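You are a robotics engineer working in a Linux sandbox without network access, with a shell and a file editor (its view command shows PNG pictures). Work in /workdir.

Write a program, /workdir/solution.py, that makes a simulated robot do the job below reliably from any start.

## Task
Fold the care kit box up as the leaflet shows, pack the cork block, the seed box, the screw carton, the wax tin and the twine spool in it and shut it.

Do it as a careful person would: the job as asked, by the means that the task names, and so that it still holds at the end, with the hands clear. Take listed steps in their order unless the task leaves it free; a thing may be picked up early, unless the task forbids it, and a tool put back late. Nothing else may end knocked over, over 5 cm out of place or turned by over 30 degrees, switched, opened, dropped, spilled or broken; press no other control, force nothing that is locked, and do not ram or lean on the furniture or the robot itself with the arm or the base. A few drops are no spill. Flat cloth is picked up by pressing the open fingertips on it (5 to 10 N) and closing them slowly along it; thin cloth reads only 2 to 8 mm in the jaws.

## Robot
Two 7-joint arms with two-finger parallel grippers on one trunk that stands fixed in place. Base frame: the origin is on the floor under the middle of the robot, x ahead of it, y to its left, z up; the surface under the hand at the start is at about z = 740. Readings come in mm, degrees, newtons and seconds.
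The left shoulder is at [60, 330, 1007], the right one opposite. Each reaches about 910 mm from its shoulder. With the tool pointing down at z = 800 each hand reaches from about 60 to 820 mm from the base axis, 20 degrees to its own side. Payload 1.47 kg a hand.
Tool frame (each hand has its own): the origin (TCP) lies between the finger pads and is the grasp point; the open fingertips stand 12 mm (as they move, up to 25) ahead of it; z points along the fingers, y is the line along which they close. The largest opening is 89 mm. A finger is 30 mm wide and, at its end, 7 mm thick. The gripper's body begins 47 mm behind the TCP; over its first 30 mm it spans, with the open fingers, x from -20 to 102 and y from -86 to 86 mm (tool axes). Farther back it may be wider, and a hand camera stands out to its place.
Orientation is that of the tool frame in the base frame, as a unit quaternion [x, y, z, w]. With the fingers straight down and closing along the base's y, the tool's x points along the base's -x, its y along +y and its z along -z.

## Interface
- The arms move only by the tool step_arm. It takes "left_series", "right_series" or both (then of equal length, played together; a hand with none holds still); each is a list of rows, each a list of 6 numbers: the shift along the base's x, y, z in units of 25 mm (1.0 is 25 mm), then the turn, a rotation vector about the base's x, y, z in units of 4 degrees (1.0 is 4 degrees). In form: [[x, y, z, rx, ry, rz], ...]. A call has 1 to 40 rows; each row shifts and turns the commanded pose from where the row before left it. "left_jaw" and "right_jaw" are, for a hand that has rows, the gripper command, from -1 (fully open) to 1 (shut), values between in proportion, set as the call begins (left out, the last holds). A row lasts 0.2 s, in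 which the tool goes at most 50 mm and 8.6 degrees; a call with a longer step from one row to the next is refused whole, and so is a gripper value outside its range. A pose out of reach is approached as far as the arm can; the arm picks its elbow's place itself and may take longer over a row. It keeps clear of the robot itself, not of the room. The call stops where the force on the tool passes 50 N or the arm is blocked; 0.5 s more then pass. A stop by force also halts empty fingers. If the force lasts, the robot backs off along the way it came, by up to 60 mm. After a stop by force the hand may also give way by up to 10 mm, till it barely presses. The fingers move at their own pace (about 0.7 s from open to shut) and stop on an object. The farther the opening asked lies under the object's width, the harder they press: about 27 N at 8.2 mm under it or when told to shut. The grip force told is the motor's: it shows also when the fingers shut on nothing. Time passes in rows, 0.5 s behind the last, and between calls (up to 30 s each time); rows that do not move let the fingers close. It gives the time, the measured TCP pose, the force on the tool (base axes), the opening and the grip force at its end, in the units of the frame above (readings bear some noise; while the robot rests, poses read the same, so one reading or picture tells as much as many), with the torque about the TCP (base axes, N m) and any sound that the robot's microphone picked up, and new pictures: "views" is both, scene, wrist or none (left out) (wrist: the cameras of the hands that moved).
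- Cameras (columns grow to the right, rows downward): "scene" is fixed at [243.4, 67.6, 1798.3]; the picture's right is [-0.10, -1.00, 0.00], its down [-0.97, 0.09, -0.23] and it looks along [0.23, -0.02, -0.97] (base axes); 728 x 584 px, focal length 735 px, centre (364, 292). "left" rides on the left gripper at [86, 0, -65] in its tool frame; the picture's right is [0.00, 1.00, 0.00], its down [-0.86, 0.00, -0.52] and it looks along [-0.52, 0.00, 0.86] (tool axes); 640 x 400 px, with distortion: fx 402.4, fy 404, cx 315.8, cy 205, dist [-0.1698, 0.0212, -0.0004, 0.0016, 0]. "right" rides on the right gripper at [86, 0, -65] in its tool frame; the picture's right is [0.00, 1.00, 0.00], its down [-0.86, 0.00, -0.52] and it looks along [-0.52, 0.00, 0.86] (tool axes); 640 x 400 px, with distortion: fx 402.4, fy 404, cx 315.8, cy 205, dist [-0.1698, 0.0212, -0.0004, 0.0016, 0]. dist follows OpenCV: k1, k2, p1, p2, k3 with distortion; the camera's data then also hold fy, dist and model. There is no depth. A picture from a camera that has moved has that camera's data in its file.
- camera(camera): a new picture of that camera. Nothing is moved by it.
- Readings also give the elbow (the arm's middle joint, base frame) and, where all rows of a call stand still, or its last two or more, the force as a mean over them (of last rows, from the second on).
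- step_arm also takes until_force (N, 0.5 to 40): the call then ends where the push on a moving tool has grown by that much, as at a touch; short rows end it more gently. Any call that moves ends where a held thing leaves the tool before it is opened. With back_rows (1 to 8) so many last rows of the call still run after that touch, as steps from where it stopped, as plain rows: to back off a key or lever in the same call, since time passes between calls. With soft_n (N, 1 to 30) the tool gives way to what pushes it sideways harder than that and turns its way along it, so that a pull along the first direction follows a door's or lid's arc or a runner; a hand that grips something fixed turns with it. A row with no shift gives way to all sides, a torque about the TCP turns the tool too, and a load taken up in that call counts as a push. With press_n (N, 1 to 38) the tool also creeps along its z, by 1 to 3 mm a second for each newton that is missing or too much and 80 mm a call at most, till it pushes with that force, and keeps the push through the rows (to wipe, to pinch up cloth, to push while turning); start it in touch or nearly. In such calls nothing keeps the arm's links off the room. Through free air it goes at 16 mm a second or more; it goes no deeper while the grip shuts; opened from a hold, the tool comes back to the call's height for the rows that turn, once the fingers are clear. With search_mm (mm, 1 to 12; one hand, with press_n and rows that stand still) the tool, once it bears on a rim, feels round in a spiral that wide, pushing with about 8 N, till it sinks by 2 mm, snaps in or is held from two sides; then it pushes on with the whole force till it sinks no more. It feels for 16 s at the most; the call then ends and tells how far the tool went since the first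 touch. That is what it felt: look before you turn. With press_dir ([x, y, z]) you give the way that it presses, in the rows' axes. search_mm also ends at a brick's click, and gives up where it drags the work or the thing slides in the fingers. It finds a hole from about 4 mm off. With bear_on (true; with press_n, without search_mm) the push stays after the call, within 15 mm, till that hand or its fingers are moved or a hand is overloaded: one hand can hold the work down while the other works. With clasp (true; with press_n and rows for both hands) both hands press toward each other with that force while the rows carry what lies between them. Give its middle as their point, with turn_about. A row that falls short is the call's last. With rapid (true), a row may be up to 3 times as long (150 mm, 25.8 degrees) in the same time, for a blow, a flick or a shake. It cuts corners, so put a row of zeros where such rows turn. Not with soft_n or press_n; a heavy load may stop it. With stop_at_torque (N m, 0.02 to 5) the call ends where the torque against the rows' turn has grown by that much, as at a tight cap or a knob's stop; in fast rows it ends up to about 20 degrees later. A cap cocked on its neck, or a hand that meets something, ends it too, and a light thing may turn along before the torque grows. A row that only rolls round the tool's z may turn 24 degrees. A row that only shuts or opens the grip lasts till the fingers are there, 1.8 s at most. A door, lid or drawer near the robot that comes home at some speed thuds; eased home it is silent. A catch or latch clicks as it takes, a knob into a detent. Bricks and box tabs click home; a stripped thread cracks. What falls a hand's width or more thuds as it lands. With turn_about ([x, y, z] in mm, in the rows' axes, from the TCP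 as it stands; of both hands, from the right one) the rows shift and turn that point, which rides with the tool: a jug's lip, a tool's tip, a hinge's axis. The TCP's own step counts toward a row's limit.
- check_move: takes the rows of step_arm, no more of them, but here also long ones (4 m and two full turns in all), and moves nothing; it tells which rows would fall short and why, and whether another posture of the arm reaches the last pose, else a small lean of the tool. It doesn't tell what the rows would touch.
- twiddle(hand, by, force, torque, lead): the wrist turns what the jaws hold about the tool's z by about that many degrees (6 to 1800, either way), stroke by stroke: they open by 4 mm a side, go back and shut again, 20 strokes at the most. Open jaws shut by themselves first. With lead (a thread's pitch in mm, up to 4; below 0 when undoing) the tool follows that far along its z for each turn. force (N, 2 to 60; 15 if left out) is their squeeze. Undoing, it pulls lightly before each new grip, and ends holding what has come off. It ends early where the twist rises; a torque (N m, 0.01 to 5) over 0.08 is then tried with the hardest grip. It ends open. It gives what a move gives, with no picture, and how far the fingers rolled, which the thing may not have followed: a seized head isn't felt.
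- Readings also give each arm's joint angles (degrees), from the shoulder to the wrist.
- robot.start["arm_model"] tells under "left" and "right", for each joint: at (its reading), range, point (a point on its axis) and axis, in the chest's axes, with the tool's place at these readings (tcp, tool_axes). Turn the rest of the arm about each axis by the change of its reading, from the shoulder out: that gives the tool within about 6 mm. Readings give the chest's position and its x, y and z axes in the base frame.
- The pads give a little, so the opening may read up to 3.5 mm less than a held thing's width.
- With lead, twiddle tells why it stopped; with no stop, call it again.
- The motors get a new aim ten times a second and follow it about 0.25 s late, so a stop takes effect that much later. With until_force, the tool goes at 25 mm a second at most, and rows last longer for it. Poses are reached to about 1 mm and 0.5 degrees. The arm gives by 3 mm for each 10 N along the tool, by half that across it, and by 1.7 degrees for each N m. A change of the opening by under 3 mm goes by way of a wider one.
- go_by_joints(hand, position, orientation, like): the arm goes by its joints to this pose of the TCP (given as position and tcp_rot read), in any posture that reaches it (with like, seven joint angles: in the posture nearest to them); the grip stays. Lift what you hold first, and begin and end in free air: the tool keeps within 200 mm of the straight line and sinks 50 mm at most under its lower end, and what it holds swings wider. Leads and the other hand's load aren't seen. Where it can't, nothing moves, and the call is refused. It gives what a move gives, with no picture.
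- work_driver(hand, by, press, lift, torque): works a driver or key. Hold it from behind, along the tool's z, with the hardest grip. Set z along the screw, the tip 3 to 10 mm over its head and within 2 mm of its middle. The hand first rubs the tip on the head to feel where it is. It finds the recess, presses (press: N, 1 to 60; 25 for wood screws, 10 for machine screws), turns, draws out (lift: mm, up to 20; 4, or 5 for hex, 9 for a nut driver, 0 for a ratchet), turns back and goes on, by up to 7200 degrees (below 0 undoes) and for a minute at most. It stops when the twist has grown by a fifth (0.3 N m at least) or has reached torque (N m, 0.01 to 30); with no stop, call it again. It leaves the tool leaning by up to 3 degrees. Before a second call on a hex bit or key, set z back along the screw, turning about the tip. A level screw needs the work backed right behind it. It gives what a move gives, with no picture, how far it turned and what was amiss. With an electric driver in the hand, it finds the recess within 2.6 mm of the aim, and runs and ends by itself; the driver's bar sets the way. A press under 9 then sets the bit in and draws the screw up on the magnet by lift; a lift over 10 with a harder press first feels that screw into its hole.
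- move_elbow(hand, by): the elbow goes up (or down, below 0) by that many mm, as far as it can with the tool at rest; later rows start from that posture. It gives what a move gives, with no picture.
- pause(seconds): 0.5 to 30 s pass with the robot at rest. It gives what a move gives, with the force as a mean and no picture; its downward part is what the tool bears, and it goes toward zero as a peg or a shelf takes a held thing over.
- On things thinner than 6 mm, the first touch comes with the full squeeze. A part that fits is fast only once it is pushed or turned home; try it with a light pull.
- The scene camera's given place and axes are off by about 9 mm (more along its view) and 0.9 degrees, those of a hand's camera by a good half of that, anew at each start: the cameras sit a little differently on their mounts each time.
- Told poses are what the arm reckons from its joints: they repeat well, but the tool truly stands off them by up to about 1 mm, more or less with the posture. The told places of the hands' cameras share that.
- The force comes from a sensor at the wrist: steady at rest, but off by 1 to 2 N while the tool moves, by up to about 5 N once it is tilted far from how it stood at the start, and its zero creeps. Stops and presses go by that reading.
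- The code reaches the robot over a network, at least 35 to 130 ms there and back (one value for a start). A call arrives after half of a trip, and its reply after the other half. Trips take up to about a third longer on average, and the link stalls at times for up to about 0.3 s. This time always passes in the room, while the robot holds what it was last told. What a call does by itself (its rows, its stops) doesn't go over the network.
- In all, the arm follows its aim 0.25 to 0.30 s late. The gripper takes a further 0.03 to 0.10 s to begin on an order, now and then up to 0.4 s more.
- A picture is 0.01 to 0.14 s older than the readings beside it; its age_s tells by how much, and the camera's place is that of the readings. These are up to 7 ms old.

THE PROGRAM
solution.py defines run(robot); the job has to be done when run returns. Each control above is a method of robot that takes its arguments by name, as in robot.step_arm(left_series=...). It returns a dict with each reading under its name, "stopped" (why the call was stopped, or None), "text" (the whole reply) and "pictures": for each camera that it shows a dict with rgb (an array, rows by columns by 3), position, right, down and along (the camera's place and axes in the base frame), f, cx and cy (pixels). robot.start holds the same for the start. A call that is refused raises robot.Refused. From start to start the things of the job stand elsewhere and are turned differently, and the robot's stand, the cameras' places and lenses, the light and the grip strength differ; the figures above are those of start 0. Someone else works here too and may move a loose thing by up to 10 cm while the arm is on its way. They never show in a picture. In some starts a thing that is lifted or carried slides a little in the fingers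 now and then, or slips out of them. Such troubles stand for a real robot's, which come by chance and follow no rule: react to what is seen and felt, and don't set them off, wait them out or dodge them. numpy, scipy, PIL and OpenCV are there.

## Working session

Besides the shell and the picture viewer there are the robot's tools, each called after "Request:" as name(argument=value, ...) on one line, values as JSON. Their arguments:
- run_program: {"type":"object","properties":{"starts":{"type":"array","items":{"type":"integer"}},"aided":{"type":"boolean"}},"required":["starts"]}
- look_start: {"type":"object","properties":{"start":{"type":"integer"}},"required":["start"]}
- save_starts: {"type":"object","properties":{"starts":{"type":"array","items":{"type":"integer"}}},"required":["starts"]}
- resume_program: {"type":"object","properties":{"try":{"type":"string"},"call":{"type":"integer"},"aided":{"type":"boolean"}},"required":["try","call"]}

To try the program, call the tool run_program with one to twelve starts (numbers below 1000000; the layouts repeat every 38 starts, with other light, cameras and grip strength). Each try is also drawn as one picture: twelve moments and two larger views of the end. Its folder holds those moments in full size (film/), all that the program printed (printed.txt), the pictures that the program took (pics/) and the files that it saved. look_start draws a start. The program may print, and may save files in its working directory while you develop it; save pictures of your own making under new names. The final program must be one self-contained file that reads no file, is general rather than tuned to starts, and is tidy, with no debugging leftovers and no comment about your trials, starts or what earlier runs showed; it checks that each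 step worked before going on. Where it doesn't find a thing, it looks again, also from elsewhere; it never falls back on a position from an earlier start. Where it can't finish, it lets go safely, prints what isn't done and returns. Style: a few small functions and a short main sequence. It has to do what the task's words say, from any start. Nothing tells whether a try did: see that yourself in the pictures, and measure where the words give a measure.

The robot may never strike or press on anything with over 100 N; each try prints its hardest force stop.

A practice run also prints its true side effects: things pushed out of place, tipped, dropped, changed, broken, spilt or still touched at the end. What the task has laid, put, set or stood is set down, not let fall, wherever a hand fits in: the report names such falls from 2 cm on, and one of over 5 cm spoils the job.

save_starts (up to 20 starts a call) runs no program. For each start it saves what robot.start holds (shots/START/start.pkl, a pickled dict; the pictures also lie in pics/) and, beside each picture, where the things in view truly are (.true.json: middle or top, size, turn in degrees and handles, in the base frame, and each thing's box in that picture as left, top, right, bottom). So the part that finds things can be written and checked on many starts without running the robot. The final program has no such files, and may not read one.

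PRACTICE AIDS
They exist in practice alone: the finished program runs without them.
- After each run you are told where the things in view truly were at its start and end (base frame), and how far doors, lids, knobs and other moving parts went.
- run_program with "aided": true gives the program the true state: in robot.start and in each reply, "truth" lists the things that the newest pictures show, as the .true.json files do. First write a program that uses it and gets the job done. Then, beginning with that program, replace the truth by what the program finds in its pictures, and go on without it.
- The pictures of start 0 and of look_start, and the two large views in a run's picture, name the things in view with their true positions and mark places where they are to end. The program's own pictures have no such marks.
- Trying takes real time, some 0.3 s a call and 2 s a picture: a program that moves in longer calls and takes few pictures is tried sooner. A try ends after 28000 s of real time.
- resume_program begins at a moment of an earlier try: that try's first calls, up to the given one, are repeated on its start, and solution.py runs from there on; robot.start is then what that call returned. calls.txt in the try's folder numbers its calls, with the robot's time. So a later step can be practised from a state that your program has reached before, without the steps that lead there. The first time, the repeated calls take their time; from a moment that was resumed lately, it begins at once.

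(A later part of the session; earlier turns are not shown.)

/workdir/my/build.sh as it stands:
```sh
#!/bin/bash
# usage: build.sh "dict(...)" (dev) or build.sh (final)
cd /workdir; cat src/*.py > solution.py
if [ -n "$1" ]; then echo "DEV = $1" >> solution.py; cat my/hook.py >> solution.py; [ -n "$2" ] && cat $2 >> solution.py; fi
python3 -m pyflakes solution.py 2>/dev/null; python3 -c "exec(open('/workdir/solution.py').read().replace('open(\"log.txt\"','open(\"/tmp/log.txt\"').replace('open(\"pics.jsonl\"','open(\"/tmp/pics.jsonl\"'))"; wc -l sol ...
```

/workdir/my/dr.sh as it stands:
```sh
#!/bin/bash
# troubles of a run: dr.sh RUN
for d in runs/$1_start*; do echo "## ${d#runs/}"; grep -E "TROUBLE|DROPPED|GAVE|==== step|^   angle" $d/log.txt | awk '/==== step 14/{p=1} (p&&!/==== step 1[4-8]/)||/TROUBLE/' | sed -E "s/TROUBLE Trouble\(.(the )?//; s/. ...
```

Request:
run_program(starts=[228,230,232,233,238,242,245,248], aided=true)

```text
start 228: the program ran to its end; ended at 753 s after 414 calls; force stops 0; side effects: none; picture: runs/080_start228/film.png
truly, at the start (base frame, mm): care kit box middle [555.0, -219.0, 741.0], turned -88.0 degrees; cork block middle [543.0, 144.0, 763.0], turned -122.0 degrees; care kit box inside top [557.0, -219.0, 743.0], turned -88.0 degrees; seed box middle [644.0, 132.0, 762.0], turned -121.0 degrees; screw carton middle [587.0, 54.0, 765.0], turned -130.0 degrees; wax tin middle [496.0, 235.0, 763.0], turned -125.0 degrees; twine spool middle [441.0, 156.0, 767.0], turned -125.0 degrees; care kit box front wall middle [460.0, -223.0, 741.0], turned to -0.0 degrees (shut 90.0, open 0.0); care kit box wall top middle [435.0, -224.0, 741.0], turned to -0.0 degrees (shut 90.0, open 0.0); care kit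 box inner wall middle [410.0, -225.0, 741.0], turned to 0.0 degrees (shut 90.0, open 0.0); care kit box right front ear middle [463.0, -346.0, 741.0], turned to -0.0 degrees (shut 90.0, open 0.0); care kit box right side middle [560.0, -342.0, 741.0], turned to 0.0 degrees (shut 90.0, open 0.0); care kit box back wall middle [651.0, -215.0, 741.0], turned to -0.0 degrees (shut 90.0, open 0.0); care kit box left front ear middle [453.0, -100.0, 741.0], turned to -0.0 degrees (shut 90.0, open 0.0); care kit box left side middle [550.0, -96.0, 741.0], turned to 0.0 degrees (shut 90.0, open 0.0); care kit box right back ear middle [656.0, -338.0, 741.0], turned to 0.0 degrees (shut 90.0, open 0.0)
truly, at the end (base frame, mm): care kit box middle [470.0, -174.0, 741.0], turned -91.0 degrees; cork block middle [448.0, -229.0, 754.0], turned 179.0 degrees; care kit box inside top [472.0, -174.0, 743.0], turned -91.0 degrees; seed box middle [450.0, -172.0, 753.0], turned 179.0 degrees; screw carton middle [448.0, -114.0, 756.0], turned 179.0 degrees; wax tin middle [510.0, -186.0, 754.0], turned -166.0 degrees; twine spool middle [513.0, -119.0, 758.0], turned -156.0 degrees; care kit box right lid wing middle [473.0, -271.0, 767.0], turned to 88.8 degrees (shut 90.0, open 0.0); care kit box right side middle [470.0, -276.0, 763.0], turned to 89.2 degrees (shut 90.0, open 0.0); care kit box right back ear middle [540.0, -252.0, 763.0], turned to 90.3 degrees (shut 90.0, open 0.0); care kit box lid middle [477.0, -174.0, 783.0], turned to 92.4 degrees (shut 90.0, open 0.0); care kit box wall top middle [399.0, -173.0, 785.0], turned to 85.2 degrees (shut 90.0, open 0.0); care kit box lid flap middle [407.0, -173.0, 765.0], turned to 87.4 degrees (shut 90.0, open 0.0); care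 kit box inner wall middle [403.0, -173.0, 764.0], turned to 93.8 degrees (shut 90.0, open 0.0); care kit box back wall middle [545.0, -174.0, 763.0], turned to 88.5 degrees (shut 90.0, open 0.0); care kit box front wall middle [396.0, -173.0, 763.0], turned to 89.3 degrees (shut 90.0, open 0.0)
truly, parts that move: care kit box front wall turns from 90 (shut) to 0 (open) degrees: -0 at the start, -0 to 90.6 on the way, 89.3 at the end; care kit box wall top turns from 90 (shut) to 0 (open) degrees: -0 at the start, -0 to 128.2 on the way, 85.2 at the end; care kit box inner wall turns from 90 (shut) to 0 (open) degrees: 0 at the start, 0 to 108.6 on the way, 93.8 at the end; care kit box right front ear turns from 90 (shut) to 0 (open) degrees: -0 at the start, -25.5 to 146.7 on the way, 89.5 at the end; care kit box right side turns from 90 (shut) to 0 (open) degrees: 0 at the start, 0 to 145.2 on the way, 89.2 at the end; care kit box back wall turns from 90 (shut) to 0 (open) degrees: -0 at the start, -0.2 to 90.7 on the way, 88.5 at the end; care kit box left front ear turns from 90 (shut) to 0 (open) degrees: -0 at the start, -14.3 to 150.9 on the way, 89.5 at the end; care kit box left side turns from 90 (shut) to 0 (open) degrees: 0 at the start, -0.1 to 141.2 on the way, 88.8 at the end
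The box is folded, packed and shut.

start 230: the program ran to its end; ended at 749 s after 432 calls; force stops 0; side effects: none; picture: runs/080_start230/film.png
truly, at the start (base frame, mm): care kit box middle [544.0, -78.0, 741.0], turned -115.0 degrees; cork block middle [539.0, 226.0, 763.0], turned 58.0 degrees; care kit box inside top [545.0, -78.0, 743.0], turned -115.0 degrees; seed box middle [438.0, 238.0, 762.0], turned 59.0 degrees; screw carton middle [494.0, 316.0, 765.0], turned 50.0 degrees; wax tin middle [586.0, 135.0, 763.0], turned 55.0 degrees; twine spool middle [641.0, 214.0, 767.0], turned 55.0 degrees; care kit box front wall middle [457.0, -36.0, 741.0], turned to -0.0 degrees (shut 90.0, open 0.0); care kit box wall top middle [435.0, -26.0, 741.0], turned to -0.0 degrees (shut 90.0, open 0.0); care kit box right side middle [491.0, -189.0, 741.0], turned to 0.0 degrees (shut 90.0, open 0.0); care kit box right front ear middle [402.0, -147.0, 741.0], turned to -0.0 degrees (shut 90.0, open 0.0); care kit box inner wall middle [413.0, -15.0, 741.0], turned to 0.0 degrees (shut 90.0, open 0.0); care kit box back wall middle [630.0, -119.0, 741.0], turned to -0.0 degrees (shut 90.0, open 0.0); goods board middle [541.0, 225.0, 746.0], turned 55.0 degrees; care kit box left side middle [597.0, 34.0, 741.0], turned to 0.0 degrees (shut 90.0, open 0.0); care kit box right back ear middle [577.0, -229.0, 741.0], turned to 0.0 degrees (shut 90.0, open 0.0)
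truly, at the end (base frame, mm): care kit box middle [468.0, -142.0, 741.0], turned -90.0 degrees; cork block middle [444.0, -196.0, 754.0], turned 0.0 degrees; care kit box inside top [469.0, -142.0, 743.0], turned -90.0 degrees; seed box middle [445.0, -139.0, 753.0], turned 0.0 degrees; screw carton middle [443.0, -82.0, 756.0], turned 0.0 degrees; wax tin middle [506.0, -152.0, 754.0], turned 25.0 degrees; twine spool middle [508.0, -86.0, 758.0], turned 14.0 degrees; care kit box right lid wing middle [472.0, -239.0, 767.0], turned to 88.6 degrees (shut 90.0, open 0.0); care kit box right side middle [467.0, -243.0, 763.0], turned to 89.3 degrees (shut 90.0, open 0.0); care kit box right back ear middle [538.0, -219.0, 763.0], turned to 89.4 degrees (shut 90.0, open 0.0); care kit box lid middle [474.0, -142.0, 783.0], turned to 93.2 degrees (shut 90.0, open 0.0); care kit box wall top middle [396.0, -141.0, 785.0], turned to 85.5 degrees (shut 90.0, open 0.0); care kit box lid flap middle [405.0, -142.0, 764.0], turned to 86.5 degrees (shut 90.0, open 0.0); care kit box inner wall middle [400.0, -141.0, 764.0], turned to 93.6 degrees (shut 90.0, open 0.0); care kit box back wall middle [542.0, -142.0, 763.0], turned to 87.9 degrees (shut 90.0, open 0.0); care kit box front wall middle [393.0, -141.0, 763.0], turned to 89.3 degrees (shut 90.0, open 0.0)
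truly, parts that move: care kit box front wall turns from 90 (shut) to 0 (open) degrees: -0 at the start, -0 to 90.5 on the way, 89.3 at the end; care kit box wall top turns from 90 (shut) to 0 (open) degrees: -0 at the start, -0 to 127.6 on the way, 85.5 at the end; care kit box right side turns from 90 (shut) to 0 (open) degrees: 0 at the start, 0 to 145 on the way, 89.3 at the end; care kit box right front ear turns from 90 (shut) to 0 (open) degrees: -0 at the start, -24.8 to 146.1 on the way, 89.5 at the end; care kit box inner wall turns from 90 (shut) to 0 (open) degrees: 0 at the start, 0 to 108.1 on the way, 93.6 at the end; care kit box back wall turns from 90 (shut) to 0 (open) degrees: -0 at the start, -0.2 to 90.8 on the way, 87.9 at the end; care kit box left side turns from 90 (shut) to 0 (open) degrees: 0 at the start, -0.1 to 142.2 on the way, 88.8 at the end; care kit box right back ear turns from 90 (shut) to 0 (open) degrees: 0 at the start, -24.8 to 163.1 on the way, 89.4 at the end
The box is folded, packed and shut.

start 232: the program ran to its end; ended at 772 s after 436 calls; force stops 0; side effects: none; picture: runs/080_start232/film.png
truly, at the start (base frame, mm): care kit box middle [501.0, -241.0, 741.0], turned -85.0 degrees; cork block middle [542.0, 222.0, 763.0], turned -90.0 degrees; care kit box inside top [503.0, -240.0, 743.0], turned -85.0 degrees; seed box middle [634.0, 266.0, 762.0], turned -89.0 degrees; screw carton middle [628.0, 170.0, 765.0], turned -98.0 degrees; wax tin middle [454.0, 273.0, 763.0], turned -93.0 degrees; twine spool middle [450.0, 178.0, 767.0], turned -93.0 degrees; goods board middle [540.0, 222.0, 746.0], turned -93.0 degrees; care kit box left side middle [490.0, -118.0, 741.0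], turned to 0.0 degrees (shut 90.0, open 0.0); care kit box left front ear middle [392.0, -127.0, 741.0], turned to -0.0 degrees (shut 90.0, open 0.0); care kit box front wall middle [406.0, -250.0, 741.0], turned to -0.0 degrees (shut 90.0, open 0.0); care kit box left back ear middle [584.0, -109.0, 741.0], turned to 0.0 degrees (shut 90.0, open 0.0); care kit box wall top middle [381.0, -252.0, 741.0], turned to -0.0 degrees (shut 90.0, open 0.0); care kit box inner wall middle [357.0, -254.0, 741.0], turned to -0.0 degrees (shut 90.0, open 0.0); care kit box back wall middle [597.0, -232.0, 741.0], turned to -0.0 degrees (shut 90.0, open 0.0); care kit box left lid wing middle [679.0, -110.0, 741.0], turned to 0.0 degrees (shut 90.0, open 0.0)
truly, at the end (base frame, mm): care kit box middle [468.0, -143.0, 741.0], turned -91.0 degrees; cork block middle [448.0, -198.0, 754.0], turned 179.0 degrees; care kit box inside top [470.0, -143.0, 743.0], turned -91.0 degrees; seed box middle [447.0, -140.0, 753.0], turned 179.0 degrees; screw carton middle [446.0, -84.0, 756.0], turned 179.0 degrees; wax tin middle [507.0, -154.0, 754.0], turned -137.0 degrees; twine spool middle [508.0, -88.0, 758.0], turned -124.0 degrees; care kit box right lid wing middle [471.0, -240.0, 768.0], turned to 88.8 degrees (shut 90.0, open 0.0); care kit box right side middle [467.0, -245.0, 763.0], turned to 89.2 degrees (shut 90.0, open 0.0); care kit box right back ear middle [537.0, -221.0, 763.0], turned to 90.9 degrees (shut 90.0, open 0.0); care kit box lid middle [475.0, -143.0, 784.0], turned to 92.9 degrees (shut 90.0, open 0.0); care kit box wall top middle [397.0, -142.0, 785.0], turned to 85.4 degrees (shut 90.0, open 0.0); care kit box lid flap middle [405.0, -142.0, 767.0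], turned to 86.6 degrees (shut 90.0, open 0.0); care kit box inner wall middle [401.0, -142.0, 764.0], turned to 93.6 degrees (shut 90.0, open 0.0); care kit box back wall middle [543.0, -144.0, 763.0], turned to 87.3 degrees (shut 90.0, open 0.0); care kit box front wall middle [393.0, -142.0, 763.0], turned to 89.3 degrees (shut 90.0, open 0.0)
truly, parts that move: care kit box left side turns from 90 (shut) to 0 (open) degrees: 0 at the start, -0.4 to 143.3 on the way, 88.8 at the end; care kit box left front ear turns from 90 (shut) to 0 (open) degrees: -0 at the start, -20.4 to 151.8 on the way, 89.5 at the end; care kit box front wall turns from 90 (shut) to 0 (open) degrees: -0 at the start, -0 to 90.5 on the way, 89.3 at the end; care kit box left back ear turns from 90 (shut) to 0 (open) degrees: 0 at the start, -20.3 to 167.5 on the way, 90.8 at the end; care kit box wall top turns from 90 (shut) to 0 (open) degrees: -0 at the start, -0 to 129.4 on the way, 85.4 at the end; care kit box inner wall turns from 90 (shut) to 0 (open) degrees: -0 at the start, -0 to 108.6 on the way, 93.6 at the end; care kit box back wall turns from 90 (shut) to 0 (open) degrees: -0 at the start, -0.2 to 90.7 on the way, 87.3 at the end; care kit box left lid wing turns from 90 (shut) to 0 (open) degrees: 0 at the start, 0 to 152.1 on the way, 88.2 at the end
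The box is folded, packed and shut.

start 233: the program ran to its end; ended at 708 s after 391 calls; force stops 0; side effects: none; picture: runs/080_start233/film.png
truly, at the start (base frame, mm): care kit box middle [447.0, -149.0, 741.0], turned -103.0 degrees; cork block middle [489.0, 184.0, 763.0], turned 35.0 degrees; care kit box inside top [449.0, -150.0, 743.0], turned -103.0 degrees; seed box middle [401.0, 234.0, 762.0], turned 36.0 degrees; screw carton middle [483.0, 284.0, 765.0], turned 27.0 degrees; wax tin middle [497.0, 82.0, 763.0], turned 32.0 degrees; twine spool middle [578.0, 133.0, 767.0], turned 32.0 degrees; care kit box front wall middle [354.0, -127.0, 741.0], turned to -0.0 degrees (shut 90.0, open 0.0); care kit box back wall middle [541.0, -171.0, 741.0], turned to -0.0 degrees (shut 90.0, open 0.0); care kit box left side middle [476.0, -29.0, 741.0], turned to 0.0 degrees (shut 90.0, open 0.0); care kit box wall top middle [330.0, -122.0, 741.0], turned to -0.0 degrees (shut 90.0, open 0.0); care kit box left front ear middle [380.0, -7.0, 741.0], turned to 0.0 degrees (shut 90.0, open 0.0); care kit box inner wall middle [306.0, -116.0, 741.0], turned to -0.0 degrees (shut 90.0, open 0.0); care kit box right side middle [419.0, -269.0, 741.0], turned to 0.0 degrees (shut 90.0, open 0.0); care kit box left back ear middle [568.0, -51.0, 741.0], turned to 0.0 degrees (shut 90.0, open 0.0); care kit box right front ear middle [324.0, -247.0, 741.0], turned to -0.0 degrees (shut 90.0, open 0.0)
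truly, at the end (base frame, mm): care kit box middle [469.0, -144.0, 741.0], turned -90.0 degrees; cork block middle [448.0, -202.0, 754.0], turned 1.0 degrees; care kit box inside top [471.0, -144.0, 743.0], turned -90.0 degrees; seed box middle [448.0, -143.0, 753.0], turned 1.0 degrees; screw carton middle [446.0, -87.0, 756.0], turned 1.0 degrees; wax tin middle [508.0, -156.0, 754.0], turned 3.0 degrees; twine spool middle [511.0, -89.0, 758.0], turned 3.0 degrees; care kit box right lid wing middle [474.0, -242.0, 767.0], turned to 88.0 degrees (shut 90.0, open 0.0); care kit box right side middle [469.0, -246.0, 763.0], turned to 89.4 degrees (shut 90.0, open 0.0); care kit box right back ear middle [539.0, -222.0, 763.0], turned to 90.7 degrees (shut 90.0, open 0.0); care kit box lid middle [476.0, -144.0, 783.0], turned to 93.6 degrees (shut 90.0, open 0.0); care kit box wall top middle [398.0, -145.0, 785.0], turned to 85.1 degrees (shut 90.0, open 0.0); care kit box lid flap middle [406.0, -145.0, 765.0], turned to 86.0 degrees (shut 90.0, open 0.0); care kit box inner wall middle [402.0, -145.0, 764.0], turned to 94.0 degrees (shut 90.0, open 0.0); care kit box back wall middle [544.0, -144.0, 763.0], turned to 87.3 degrees (shut 90.0, open 0.0); care kit box front wall middle [395.0, -145.0, 763.0], turned to 89.3 degrees (shut 90.0, open 0.0)
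truly, parts that move: care kit box front wall turns from 90 (shut) to 0 (open) degrees: -0 at the start, -0 to 90.6 on the way, 89.3 at the end; care kit box back wall turns from 90 (shut) to 0 (open) degrees: -0 at the start, -0.2 to 90.7 on the way, 87.3 at the end; care kit box left side turns from 90 (shut) to 0 (open) degrees: 0 at the start, -0.1 to 144.1 on the way, 88.8 at the end; care kit box wall top turns from 90 (shut) to 0 (open) degrees: -0 at the start, -0 to 128.2 on the way, 85.1 at the end; care kit box left front ear turns from 90 (shut) to 0 (open) degrees: 0 at the start, -22.4 to 146.3 on the way, 89.5 at the end; care kit box inner wall turns from 90 (shut) to 0 (open) degrees: -0 at the start, -0 to 108.5 on the way, 94 at the end; care kit box right side turns from 90 (shut) to 0 (open) degrees: 0 at the start, 0 to 145 on the way, 89.4 at the end; care kit box left back ear turns from 90 (shut) to 0 (open) degrees: 0 at the start, -22.4 to 164.7 on the way, 94 at the end
The box is folded, packed and shut.

start 238: the program ran to its end; ended at 757 s after 418 calls; force stops 0; side effects: none; picture: runs/080_start238/film.png
truly, at the start (base frame, mm): care kit box middle [533.0, -159.0, 741.0], turned -76.0 degrees; cork block middle [538.0, 192.0, 763.0], turned 22.0 degrees; care kit box inside top [534.0, -158.0, 743.0], turned -76.0 degrees; seed box middle [463.0, 261.0, 762.0], turned 23.0 degrees; screw carton middle [555.0, 291.0, 765.0], turned 14.0 degrees; wax tin middle [522.0, 91.0, 763.0], turned 19.0 degrees; twine spool middle [613.0, 122.0, 767.0], turned 19.0 degrees; care kit box front wall middle [440.0, -183.0, 741.0], turned to -0.0 degrees (shut 90.0, open 0.0); care kit box wall top middle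 [416.0, -189.0, 741.0], turned to -0.0 degrees (shut 90.0, open 0.0); care kit box inner wall middle [392.0, -195.0, 741.0], turned to -0.0 degrees (shut 90.0, open 0.0); care kit box left front ear middle [407.0, -64.0, 741.0], turned to -0.0 degrees (shut 90.0, open 0.0); care kit box left side middle [502.0, -40.0, 741.0], turned to 0.0 degrees (shut 90.0, open 0.0); goods board middle [539.0, 190.0, 746.0], turned 19.0 degrees; care kit box right front ear middle [468.0, -302.0, 741.0], turned to -0.0 degrees (shut 90.0, open 0.0); care kit box right side middle [563.0, -278.0, 741.0], turned to 0.0 degrees (shut 90.0, open 0.0); care kit box back wall middle [625.0, -135.0, 741.0], turned to -0.0 degrees (shut 90.0, open 0.0)
truly, at the end (base frame, mm): care kit box middle [470.0, -139.0, 741.0], turned -90.0 degrees; cork block middle [449.0, -196.0, 754.0], turned 0.0 degrees; care kit box inside top [472.0, -139.0, 743.0], turned -90.0 degrees; seed box middle [450.0, -140.0, 753.0], turned 0.0 degrees; screw carton middle [447.0, -83.0, 756.0], turned 1.0 degrees; wax tin middle [511.0, -151.0, 754.0], turned -10.0 degrees; twine spool middle [512.0, -84.0, 758.0], turned -11.0 degrees; care kit box right lid wing middle [475.0, -236.0, 768.0], turned to 88.0 degrees (shut 90.0, open 0.0); care kit box right side middle [471.0, -240.0, 763.0], turned to 89.3 degrees (shut 90.0, open 0.0); care kit box right back ear middle [541.0, -216.0, 763.0], turned to 91.1 degrees (shut 90.0, open 0.0); care kit box lid middle [477.0, -139.0, 784.0], turned to 93.2 degrees (shut 90.0, open 0.0); care kit box wall top middle [399.0, -139.0, 785.0], turned to 85.1 degrees (shut 90.0, open 0.0); care kit box lid flap middle [407.0, -139.0, 766.0], turned to 86.3 degrees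 (shut 90.0, open 0.0); care kit box inner wall middle [403.0, -139.0, 764.0], turned to 93.9 degrees (shut 90.0, open 0.0); care kit box back wall middle [545.0, -138.0, 763.0], turned to 87.3 degrees (shut 90.0, open 0.0); care kit box front wall middle [396.0, -139.0, 763.0], turned to 89.3 degrees (shut 90.0, open 0.0)
truly, parts that move: care kit box front wall turns from 90 (shut) to 0 (open) degrees: -0 at the start, -0 to 90.5 on the way, 89.3 at the end; care kit box wall top turns from 90 (shut) to 0 (open) degrees: -0 at the start, -0 to 129.1 on the way, 85.1 at the end; care kit box inner wall turns from 90 (shut) to 0 (open) degrees: -0 at the start, -0 to 108.1 on the way, 93.9 at the end; care kit box left front ear turns from 90 (shut) to 0 (open) degrees: -0 at the start, -22.3 to 146.4 on the way, 89.5 at the end; care kit box left side turns from 90 (shut) to 0 (open) degrees: 0 at the start, -0.1 to 144 on the way, 88.8 at the end; care kit box right front ear turns from 90 (shut) to 0 (open) degrees: -0 at the start, -17.3 to 149.1 on the way, 89.5 at the end; care kit box right side turns from 90 (shut) to 0 (open) degrees: 0 at the start, 0 to 142.2 on the way, 89.3 at the end; care kit box back wall turns from 90 (shut) to 0 (open) degrees: -0 at the start, -0.2 to 90.7 on the way, 87.3 at the end
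The box is folded, packed and shut.

start 242: the program ran to its end; ended at 793 s after 435 calls; force stops 0; side effects: none; picture: runs/080_start242/film.png
truly, at the start (base frame, mm): care kit box middle [590.0, -160.0, 741.0], turned -100.0 degrees; cork block middle [501.0, 154.0, 763.0], turned 101.0 degrees; care kit box inside top [591.0, -160.0, 743.0], turned -100.0 degrees; seed box middle [419.0, 94.0, 762.0], turned 102.0 degrees; screw carton middle [407.0, 190.0, 765.0], turned 93.0 degrees; wax tin middle [597.0, 119.0, 763.0], turned 98.0 degrees; twine spool middle [583.0, 214.0, 767.0], turned 98.0 degrees; care kit box inner wall middle [447.0, -135.0, 741.0], turned to 0.0 degrees (shut 90.0, open 0.0); care kit box wall top middle [471.0, -139.0, 741.0], turned to -0.0 degrees (shut 90.0, open 0.0); care kit box front wall middle [495.0, -143.0, 741.0], turned to -0.0 degrees (shut 90.0, open 0.0); care kit box left front ear middle [515.0, -22.0, 741.0], turned to -0.0 degrees (shut 90.0, open 0.0); care kit box right front ear middle [472.0, -264.0, 741.0], turned to -0.0 degrees (shut 90.0, open 0.0); care kit box left side middle [611.0, -39.0, 741.0], turned to 0.0 degrees (shut 90.0, open 0.0); care kit box right side middle [568.0, -281.0, 741.0], turned to 0.0 degrees (shut 90.0, open 0.0); goods board middle [503.0, 155.0, 746.0], turned 98.0 degrees; care kit box back wall middle [684.0, -177.0, 741.0], turned to -0.0 degrees (shut 90.0, open 0.0)
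truly, at the end (base frame, mm): care kit box middle [464.0, -143.0, 741.0], turned -91.0 degrees; cork block middle [436.0, -198.0, 754.0], turned -2.0 degrees; care kit box inside top [466.0, -144.0, 743.0], turned -91.0 degrees; seed box middle [441.0, -141.0, 753.0], turned -2.0 degrees; screw carton middle [439.0, -84.0, 756.0], turned -3.0 degrees; wax tin middle [499.0, -156.0, 754.0], turned 66.0 degrees; twine spool middle [505.0, -89.0, 758.0], turned 55.0 degrees; care kit box right lid wing middle [466.0, -241.0, 766.0], turned to 89.6 degrees (shut 90.0, open 0.0); care kit box right side middle [462.0, -245.0, 763.0], turned to 89.3 degrees (shut 90.0, open 0.0); care kit box right back ear middle [534.0, -222.0, 763.0], turned to 89.4 degrees (shut 90.0, open 0.0); care kit box lid middle [470.0, -144.0, 783.0], turned to 93.1 degrees (shut 90.0, open 0.0); care kit box wall top middle [393.0, -142.0, 785.0], turned to 85.3 degrees (shut 90.0, open 0.0); care kit box lid flap middle [401.0, -142.0, 764.0], turned to 86.8 degrees (shut 90.0, open 0.0); care kit box inner wall middle [397.0, -142.0, 764.0], turned to 93.8 degrees (shut 90.0, open 0.0); care kit box back wall middle [539.0, -145.0, 763.0], turned to 88.4 degrees (shut 90.0, open 0.0); care kit box front wall middle [390.0, -142.0, 763.0], turned to 89.3 degrees (shut 90.0, open 0.0)
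truly, parts that move: care kit box inner wall turns from 90 (shut) to 0 (open) degrees: 0 at the start, 0 to 108.6 on the way, 93.8 at the end; care kit box wall top turns from 90 (shut) to 0 (open) degrees: -0 at the start, -0 to 128.3 on the way, 85.3 at the end; care kit box front wall turns from 90 (shut) to 0 (open) degrees: -0 at the start, -0 to 90.6 on the way, 89.3 at the end; care kit box left front ear turns from 90 (shut) to 0 (open) degrees: -0 at the start, -17.4 to 150.4 on the way, 89.5 at the end; care kit box right front ear turns from 90 (shut) to 0 (open) degrees: -0 at the start, -27.9 to 142.5 on the way, 89.5 at the end; care kit box left side turns from 90 (shut) to 0 (open) degrees: 0 at the start, -0.1 to 142.3 on the way, 88.8 at the end; care kit box right side turns from 90 (shut) to 0 (open) degrees: 0 at the start, 0 to 146.5 on the way, 89.3 at the end; care kit box back wall turns from 90 (shut) to 0 (open) degrees: -0 at the start, -0.2 to 90.8 on the way, 88.4 at the end
The box is folded, packed and shut.

start 245: the program ran to its end; ended at 817 s after 435 calls; force stops 0; side effects: none; picture: runs/080_start245/film.png
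truly, at the start (base frame, mm): care kit box middle [418.0, -76.0, 741.0], turned -123.0 degrees; cork block middle [460.0, 306.0, 763.0], turned -156.0 degrees; care kit box inside top [420.0, -77.0, 743.0], turned -123.0 degrees; seed box middle [537.0, 238.0, 762.0], turned -155.0 degrees; screw carton middle [446.0, 206.0, 765.0], turned -164.0 degrees; wax tin middle [473.0, 407.0, 763.0], turned -159.0 degrees; twine spool middle [384.0, 373.0, 767.0], turned -159.0 degrees; care kit box left side middle [486.0, 27.0, 741.0], turned to 0.0 degrees (shut 90.0, open 0.0); care kit box back wall middle [498.0, -129.0, 741.0], turned to -0.0 degrees (shut 90.0, open 0.0); care kit box left back ear middle [565.0, -26.0, 741.0], turned to 0.0 degrees (shut 90.0, open 0.0); care kit box front wall middle [338.0, -24.0, 741.0], turned to -0.0 degrees (shut 90.0, open 0.0); care kit box left front ear middle [404.0, 80.0, 741.0], turned to -0.0 degrees (shut 90.0, open 0.0); care kit box wall top middle [317.0, -10.0, 741.0], turned to -0.0 degrees (shut 90.0, open 0.0); care kit box inner wall middle [297.0, 3.0, 741.0], turned to -0.0 degrees (shut 90.0, open 0.0); care kit box right side middle [351.0, -179.0, 741.0], turned to 0.0 degrees (shut 90.0, open 0.0); care kit box lid middle [574.0, -178.0, 741.0], turned to 0.0 degrees (shut 90.0, open 0.0)
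truly, at the end (base frame, mm): care kit box middle [469.0, -139.0, 741.0], turned -90.0 degrees; cork block middle [445.0, -198.0, 754.0], turned -180.0 degrees; care kit box inside top [471.0, -139.0, 743.0], turned -90.0 degrees; seed box middle [449.0, -139.0, 753.0], turned 180.0 degrees; screw carton middle [446.0, -82.0, 756.0], turned 180.0 degrees; wax tin middle [509.0, -152.0, 754.0], turned 131.0 degrees; twine spool middle [511.0, -86.0, 758.0], turned 145.0 degrees; care kit box right lid wing middle [472.0, -237.0, 767.0], turned to 87.4 degrees (shut 90.0, open 0.0); care kit box right side middle [469.0, -241.0, 763.0], turned to 89.2 degrees (shut 90.0, open 0.0); care kit box right back ear middle [538.0, -217.0, 763.0], turned to 93.6 degrees (shut 90.0, open 0.0); care kit box lid middle [475.0, -139.0, 783.0], turned to 92.2 degrees (shut 90.0, open 0.0); care kit box wall top middle [398.0, -139.0, 785.0], turned to 86.2 degrees (shut 90.0, open 0.0); care kit box lid flap middle [406.0, -139.0, 765.0], turned to 87.7 degrees (shut 90.0, open 0.0); care kit box inner wall middle [402.0, -139.0, 764.0], turned to 92.8 degrees (shut 90.0, open 0.0); care kit box back wall middle [544.0, -139.0, 763.0], turned to 88.7 degrees (shut 90.0, open 0.0); care kit box front wall middle [395.0, -139.0, 763.0], turned to 89.3 degrees (shut 90.0, open 0.0)
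truly, parts that move: care kit box left side turns from 90 (shut) to 0 (open) degrees: 0 at the start, -0.1 to 145.2 on the way, 88.9 at the end; care kit box back wall turns from 90 (shut) to 0 (open) degrees: -0 at the start, -0.2 to 90.8 on the way, 88.7 at the end; care kit box left back ear turns from 90 (shut) to 0 (open) degrees: 0 at the start, -25.5 to 164.2 on the way, 93.8 at the end; care kit box front wall turns from 90 (shut) to 0 (open) degrees: -0 at the start, -0 to 90.6 on the way, 89.3 at the end; care kit box left front ear turns from 90 (shut) to 0 (open) degrees: -0 at the start, -25.5 to 147.5 on the way, 89.5 at the end; care kit box wall top turns from 90 (shut) to 0 (open) degrees: -0 at the start, -0 to 129.3 on the way, 86.2 at the end; care kit box inner wall turns from 90 (shut) to 0 (open) degrees: -0 at the start, -0 to 107.6 on the way, 92.8 at the end; care kit box right side turns from 90 (shut) to 0 (open) degrees: 0 at the start, 0 to 143.4 on the way, 89.2 at the end
The box is folded, packed and shut.

start 248: the program ran to its end; ended at 718 s after 404 calls; force stops 0; side effects: none; picture: runs/080_start248/film.png
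truly, at the start (base frame, mm): care kit box middle [581.0, -106.0, 741.0], turned -96.0 degrees; cork block middle [493.0, 251.0, 763.0], turned 122.0 degrees; care kit box inside top [582.0, -106.0, 743.0], turned -96.0 degrees; seed box middle [438.0, 165.0, 762.0], turned 123.0 degrees; screw carton middle [393.0, 250.0, 765.0], turned 114.0 degrees; wax tin middle [595.0, 253.0, 763.0], turned 119.0 degrees; twine spool middle [549.0, 337.0, 767.0], turned 119.0 degrees; care kit box front wall middle [485.0, -95.0, 741.0], turned to -0.0 degrees (shut 90.0, open 0.0); care kit box wall top middle [461.0, -93.0, 741.0], turned to -0.0 degrees (shut 90.0, open 0.0); care kit box left side middle [594.0, 17.0, 741.0], turned to 0.0 degrees (shut 90.0, open 0.0); care kit box back wall middle [676.0, -116.0, 741.0], turned to -0.0 degrees (shut 90.0, open 0.0); care kit box inner wall middle [436.0, -90.0, 741.0], turned to 0.0 degrees (shut 90.0, open 0.0); care kit box left front ear middle [497.0, 27.0, 741.0], turned to -0.0 degrees (shut 90.0, open 0.0); care kit box right side middle [567.0, -228.0, 741.0], turned to 0.0 degrees (shut 90.0, open 0.0); care kit box left back ear middle [688.0, 6.0, 741.0], turned to 0.0 degrees (shut 90.0, open 0.0); care kit box right front ear middle [470.0, -217.0, 741.0], turned to -0.0 degrees (shut 90.0, open 0.0)
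truly, at the end (base frame, mm): care kit box middle [469.0, -140.0, 741.0], turned -90.0 degrees; cork block middle [447.0, -199.0, 754.0], turned 0.0 degrees; care kit box inside top [471.0, -140.0, 743.0], turned -90.0 degrees; seed box middle [448.0, -140.0, 753.0], turned 0.0 degrees; screw carton middle [445.0, -83.0, 756.0], turned 1.0 degrees; wax tin middle [509.0, -155.0, 754.0], turned 69.0 degrees; twine spool middle [510.0, -86.0, 758.0], turned 59.0 degrees; care kit box right lid wing middle [473.0, -238.0, 768.0], turned to 87.7 degrees (shut 90.0, open 0.0); care kit box right side middle [469.0, -242.0, 763.0], turned to 89.2 degrees (shut 90.0, open 0.0); care kit box right back ear middle [539.0, -217.0, 763.0], turned to 91.6 degrees (shut 90.0, open 0.0); care kit box lid middle [476.0, -140.0, 784.0], turned to 92.8 degrees (shut 90.0, open 0.0); care kit box wall top middle [398.0, -140.0, 785.0], turned to 85.1 degrees (shut 90.0, open 0.0); care kit box lid flap middle [406.0, -140.0, 767.0], turned to 86.7 degrees (shut 90.0, open 0.0); care kit box inner wall middle [402.0, -140.0, 764.0], turned to 93.9 degrees (shut 90.0, open 0.0); care kit box front wall middle [395.0, -140.0, 763.0], turned to 89.3 degrees (shut 90.0, open 0.0); care kit box back wall middle [544.0, -140.0, 763.0], turned to 87.4 degrees (shut 90.0, open 0.0)
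truly, parts that move: care kit box front wall turns from 90 (shut) to 0 (open) degrees: -0 at the start, -0 to 90.4 on the way, 89.3 at the end; care kit box wall top turns from 90 (shut) to 0 (open) degrees: -0 at the start, -0 to 128.1 on the way, 85.1 at the end; care kit box left side turns from 90 (shut) to 0 (open) degrees: 0 at the start, -0.1 to 144.5 on the way, 88.8 at the end; care kit box back wall turns from 90 (shut) to 0 (open) degrees: -0 at the start, -0.2 to 90.8 on the way, 87.4 at the end; care kit box inner wall turns from 90 (shut) to 0 (open) degrees: 0 at the start, 0 to 108.9 on the way, 93.9 at the end; care kit box left front ear turns from 90 (shut) to 0 (open) degrees: -0 at the start, -23.6 to 146.8 on the way, 89.5 at the end; care kit box right side turns from 90 (shut) to 0 (open) degrees: 0 at the start, -0.1 to 143.3 on the way, 89.2 at the end; care kit box left back ear turns from 90 (shut) to 0 (open) degrees: 0 at the start, -23.5 to 162.6 on the way, 94 at the end
The box is folded, packed and shut.
```

```bash
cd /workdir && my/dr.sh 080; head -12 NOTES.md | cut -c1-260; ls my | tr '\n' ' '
```

```text
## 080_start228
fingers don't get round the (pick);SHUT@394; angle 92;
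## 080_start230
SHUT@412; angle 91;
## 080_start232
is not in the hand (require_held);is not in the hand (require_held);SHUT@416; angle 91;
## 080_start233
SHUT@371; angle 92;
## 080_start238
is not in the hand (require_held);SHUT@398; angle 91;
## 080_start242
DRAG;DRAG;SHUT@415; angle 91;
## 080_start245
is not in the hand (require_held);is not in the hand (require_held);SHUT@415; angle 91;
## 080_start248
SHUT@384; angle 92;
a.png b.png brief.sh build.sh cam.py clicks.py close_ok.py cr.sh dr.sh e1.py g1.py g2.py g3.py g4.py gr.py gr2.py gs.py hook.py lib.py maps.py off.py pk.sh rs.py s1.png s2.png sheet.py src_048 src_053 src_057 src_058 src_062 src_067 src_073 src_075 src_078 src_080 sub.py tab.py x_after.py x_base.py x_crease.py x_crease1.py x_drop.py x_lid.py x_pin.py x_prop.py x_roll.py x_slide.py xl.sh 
```

View /workdir/runs/080_start242/film.png

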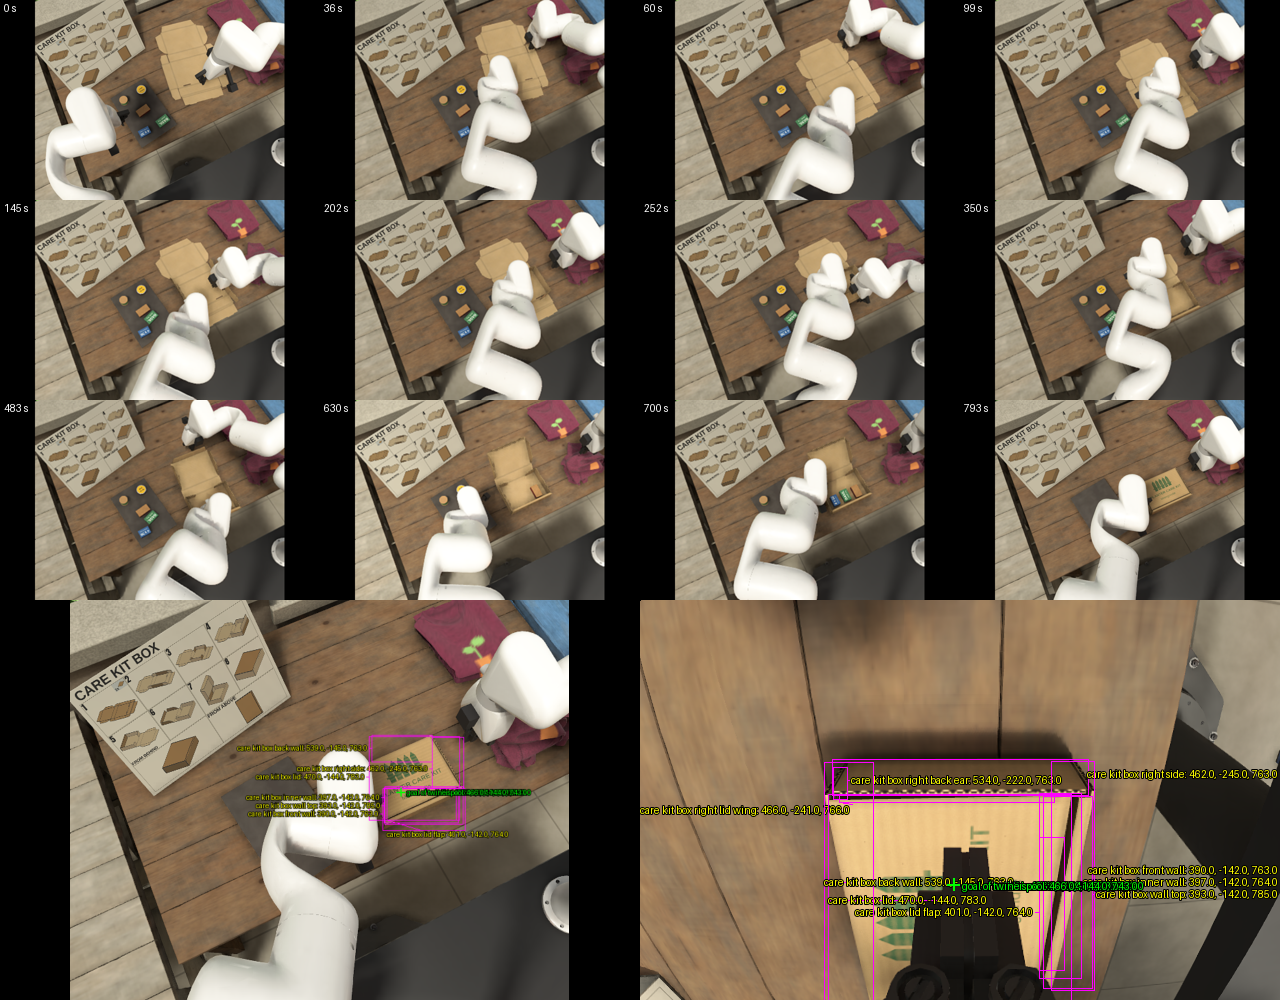

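```bash
cd /workdir && for s in 232 238 245; do echo "#### $s"; grep -B4 -A14 "TROUBLE" runs/080_start$s/log.txt | grep -E "spot|pick|put|TROUBLE|carry" | sed -E 's/ t[0-9]+//; s/<pack//; s/ +/ /g' | cut -c1-150; done
```

```text
#### 232
 spot screw carton True q1.00 err [ 1. -1. 0.] floor 12.0 shape 0 true [628.0, 170.0, 765.0] 0
334 pick L [157.7 311.6 58.6] F[-0.2 0.3 0.3] g47.5
335 pick L [156.2 312.1 13.3] F[-0.1 0.3 0.4] g47.5
336 grip<pick L [156.2 312. 13.5] F[0. 0. 0.4] g0.0
TROUBLE Trouble('the screw carton is not in the hand') require_held<pick
 spot screw carton True q0.73 err [ 4.6 1.3 22. ] floor 12.0 shape 1 true [549.0, 179.0, 765.0] 0
 spot screw carton True q1.02 err [-2.4 -1.2 0. ] floor 12.0 shape 1 true [549.0, 179.0, 765.0] 0
352 grip<pick L [ 77.4 321. 14. ] F[-0.2 0.2 0.3] g32.0
353 carry<pick L [ 78.1 322. 59. ] F[-0.2 0.5 0.1] g32.0
354 carry<put L [-10.4 158.7 57.1] F[-0. 0.5 -0.1] g32.0
355 carry<put L [ -9.9 160.1 58.1] F[0.1 0.2 0.1] g0.0 !! stopped in row 10 (left hand): the held thing left the tool; the commanded pose is now the m
TROUBLE Trouble('the screw carton is not in the hand') require_held<carry<put
 spot screw carton True q0.98 err [ 0. -1. 0.] floor 0.0 shape 0 true [459.0, 18.0, 753.0] 0
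 spot screw carton True q0.98 err [ 0.5 0. -1. ] floor 0.0 shape 0 true [459.0, 18.0, 753.0] 0
#### 238
 spot screw carton True q0.98 err [-0.5 -2. 0. ] floor 12.0 shape 0 true [555.0, 291.0, 765.0] 0
333 pick L [ 87.6 428.2 57.4] F[-0.5 -1.1 -0.2] g48.1
334 pick L [ 87.6 428.3 14.7] F[-0.7 -0.7 0.5] g48.1
335 grip<pick L [ 88. 427.9 14.8] F[-0.3 -0.9 0.3] g0.0
TROUBLE Trouble('the screw carton is not in the hand') require_held<pick
 spot twine spool True q0.80 err [ 0. -1. 0.] floor 12.0 shape 0 true [613.0, 122.0, 767.0] 0
 spot screw carton False q0.00 err False floor 12.0 shape 0 true [479.0, 250.0, 765.0] 0
 spot screw carton True q1.01 err [-1. -0.5 0. ] floor 12.0 shape 0 true [479.0, 250.0, 765.0] 0
#### 245
 spot seed box True q0.97 err [ 0.5 -1. 0. ] floor 12.0 shape 0 true [537.0, 238.0, 762.0] 0
317 pick L [ 68.6 376.6 57.5] F[ 0.2 0.2 -0.6] g52.1
318 pick L [ 68.2 377. 14.7] F[ 0.1 0.2 -0.3] g52.1
319 grip<pick L [ 68.1 377.1 14.6] F[ 0.2 0.4 -0.2] g0.0
TROUBLE Trouble('the seed box is not in the hand') require_held<pick
 spot seed box True q0.91 err [ 0. -1.5 0. ] floor 12.0 shape 0 true [494.0, 281.0, 762.0] 0
 spot seed box True q0.98 err [ 0. -1. 0.] floor 12.0 shape 0 true [494.0, 281.0, 762.0] 0
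370 pick L [ 6.5 543.8 14.6] F[ 0.3 -0. -0.3] g62.4
371 grip<pick L [ 6.3 543.9 14.8] F[ 0.2 0.1 -0.2] g45.2
372 carry<pick L [ 5.2 544.7 57.7] F[ 0.2 0.2 -0.9] g45.2
373 carry<put L [ 14. 274.2 57.1] F[-0.5 -1.5 -0.2] g0.0 !! stopped in row 13 (left hand): the held thing left the tool; the commanded pose is now the
TROUBLE Trouble('the wax tin is not in the hand') require_held<carry<put
 spot wax tin True q0.93 err [ 0.5 -1. 0. ] floor 12.0 shape 0 true [500.0, 257.0, 763.0] 0
 spot wax tin True q1.00 err [-0.5 -1.5 0. ] floor 12.0 shape 0 true [500.0, 257.0, 763.0] 0
```

```bash
cd /workdir && cat runs/0[5-8]*_start*/log.txt | grep -oE "!! .*" | sed -E 's/[0-9]+(\.[0-9]+)?/N/g; s/(left|right) hand/H/; s/; the comm.*//' | cut -c1-130 | sort | uniq -c | sort -rn | head -20; my/build.sh; python3 -m pyflakes solution.py; grep -nE "#" solution.py | grep -v "^[0-9]*:# ----" | cut -c1-140; grep -nE "open\(|truth|print\(" solution.py
```

```text
    636 !! stopped in row N (H): the force on the tool changed by as much as was asked
    168 !! stopped in row N (H): the held thing left the tool
     94 !! heard: click, click
     55 !! stopped in row N (H): the force on the tool passed its limit at N N (the readings are from after the stop)
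     38 !! H out of reach, approached as far as the arm can: row N (row N: the arm would meet the other arm; short by N mm and N degrees)
     13 !! stopped in row N (H): the arm was blocked
      4 !! stopped in row N (H): the force on the tool passed its limit at N N (the readings are from after the stop) (hand on the other a
      3 !! H out of reach, approached as far as the arm can: row N (row N: joint N at its end (N is at the shoulder); short by N mm and N 
      1 !! stopped in row N (H): the arm was blocked (hand on the other arm)
      1 !! H out of reach, approached as far as the arm can: row N (row N: the arm is stretched; short by N mm and N degrees)
1534 solution.py
16:TIP = 24.5            # shut fingertips, ahead of the TCP
18:WRIST = 240.0         # wrist, behind the TCP
19:REACH = 700.0         # wrist, from the shoulder
20:GIVE = 0.95           # of an arm that bears on the table, for each newton
340:# Card is lighter than the table, and yellower than the floor.
472:# The left half of each panel's cut edge while it lies flat.
489:# What the left camera sees of the folded tray: the front wall's top, and the near side's top and foot.
516:# What the box and the hands need of the table at each stage.
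528:    RIM = 8.0         # of a thing, that may pass for wood
594:TRAVEL = 66           # fingertips pass over everything that stands on the table
1047:# Ranges of warmth, greenness and lightness, counted from those of the table's wood.
1058:# A brown top stands out from card only by its warmth, the hand may shade it, and a light top may glare.
1059:# With each shift of the top's colour goes the least likeness that counts.
1061:CLEARLY = 0.78        # a likeness that leaves no doubt
1063:LABEL = 0.85          # of the tin's width
1216:ROOF = 40             # a good must be lower than this for the lid to shut
1217:TIGHT = 9             # of the room that the fingers like to have, they can do without this much
1218:THINNEST = 16         # of the goods, should one have fallen on its side
1532:            print("Stopped: %s. Not done: %s." % (trouble, "; ".join(name for name, *_ in STEPS[k:])))
1534:    print("The box is folded, packed and shut.")
python3.13: No module named pyflakes
```

```bash
cd /workdir && cat > my/lint.py <<'E'
import ast,re,collections
s=open('solution.py').read(); t=ast.parse(s)
uses=collections.Counter()
for n in ast.walk(t):
    if isinstance(n,ast.Name) and isinstance(n.ctx,ast.Load): uses[n.id]+=1
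    if isinstance(n,ast.Attribute) and isinstance(n.ctx,ast.Load): uses[n.attr]+=1
for n in ast.walk(t):
    if isinstance(n,(ast.FunctionDef,ast.ClassDef)) and not uses[n.name] and n.name not in('run','__init__'): print('unused def',n.name)
    if isinstance(n,ast.Attribute) and isinstance(n.ctx,ast.Store) and not uses[n.attr]: print('unused attr',n.attr)
    if isinstance(n,ast.FunctionDef):
        loads={m.id for m in ast.walk(n) if isinstance(m,ast.Name) and isinstance(m.ctx,ast.Load)}
        for m in ast.walk(n):
            if isinstance(m,ast.Name) and isinstance(m.ctx,ast.Store) and m.id not in loads and m.id!='_': print('unused local',n.name,m.id)
        for a in n.args.args:
            if a.arg not in loads and a.arg!='self': print('unused arg',n.name,a.arg)
        if n.end_lineno-n.lineno>24: print('long',n.name,n.end_lineno-n.lineno+1)
for n in t.body:
    if isinstance(n,ast.Assign):
        for m in ast.walk(n):
            if isinstance(m,ast.Name) and isinstance(m.ctx,ast.Store) and not uses[m.id]: print('unused const',m.id)
print(sum(isinstance(n,ast.FunctionDef) for n in ast.walk(t)),'functions')
E
python3 my/lint.py; cp solution.py my/final_081.py; cp -r src my/src_081
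```

```text
long refine 32
unused const _
165 functions
```

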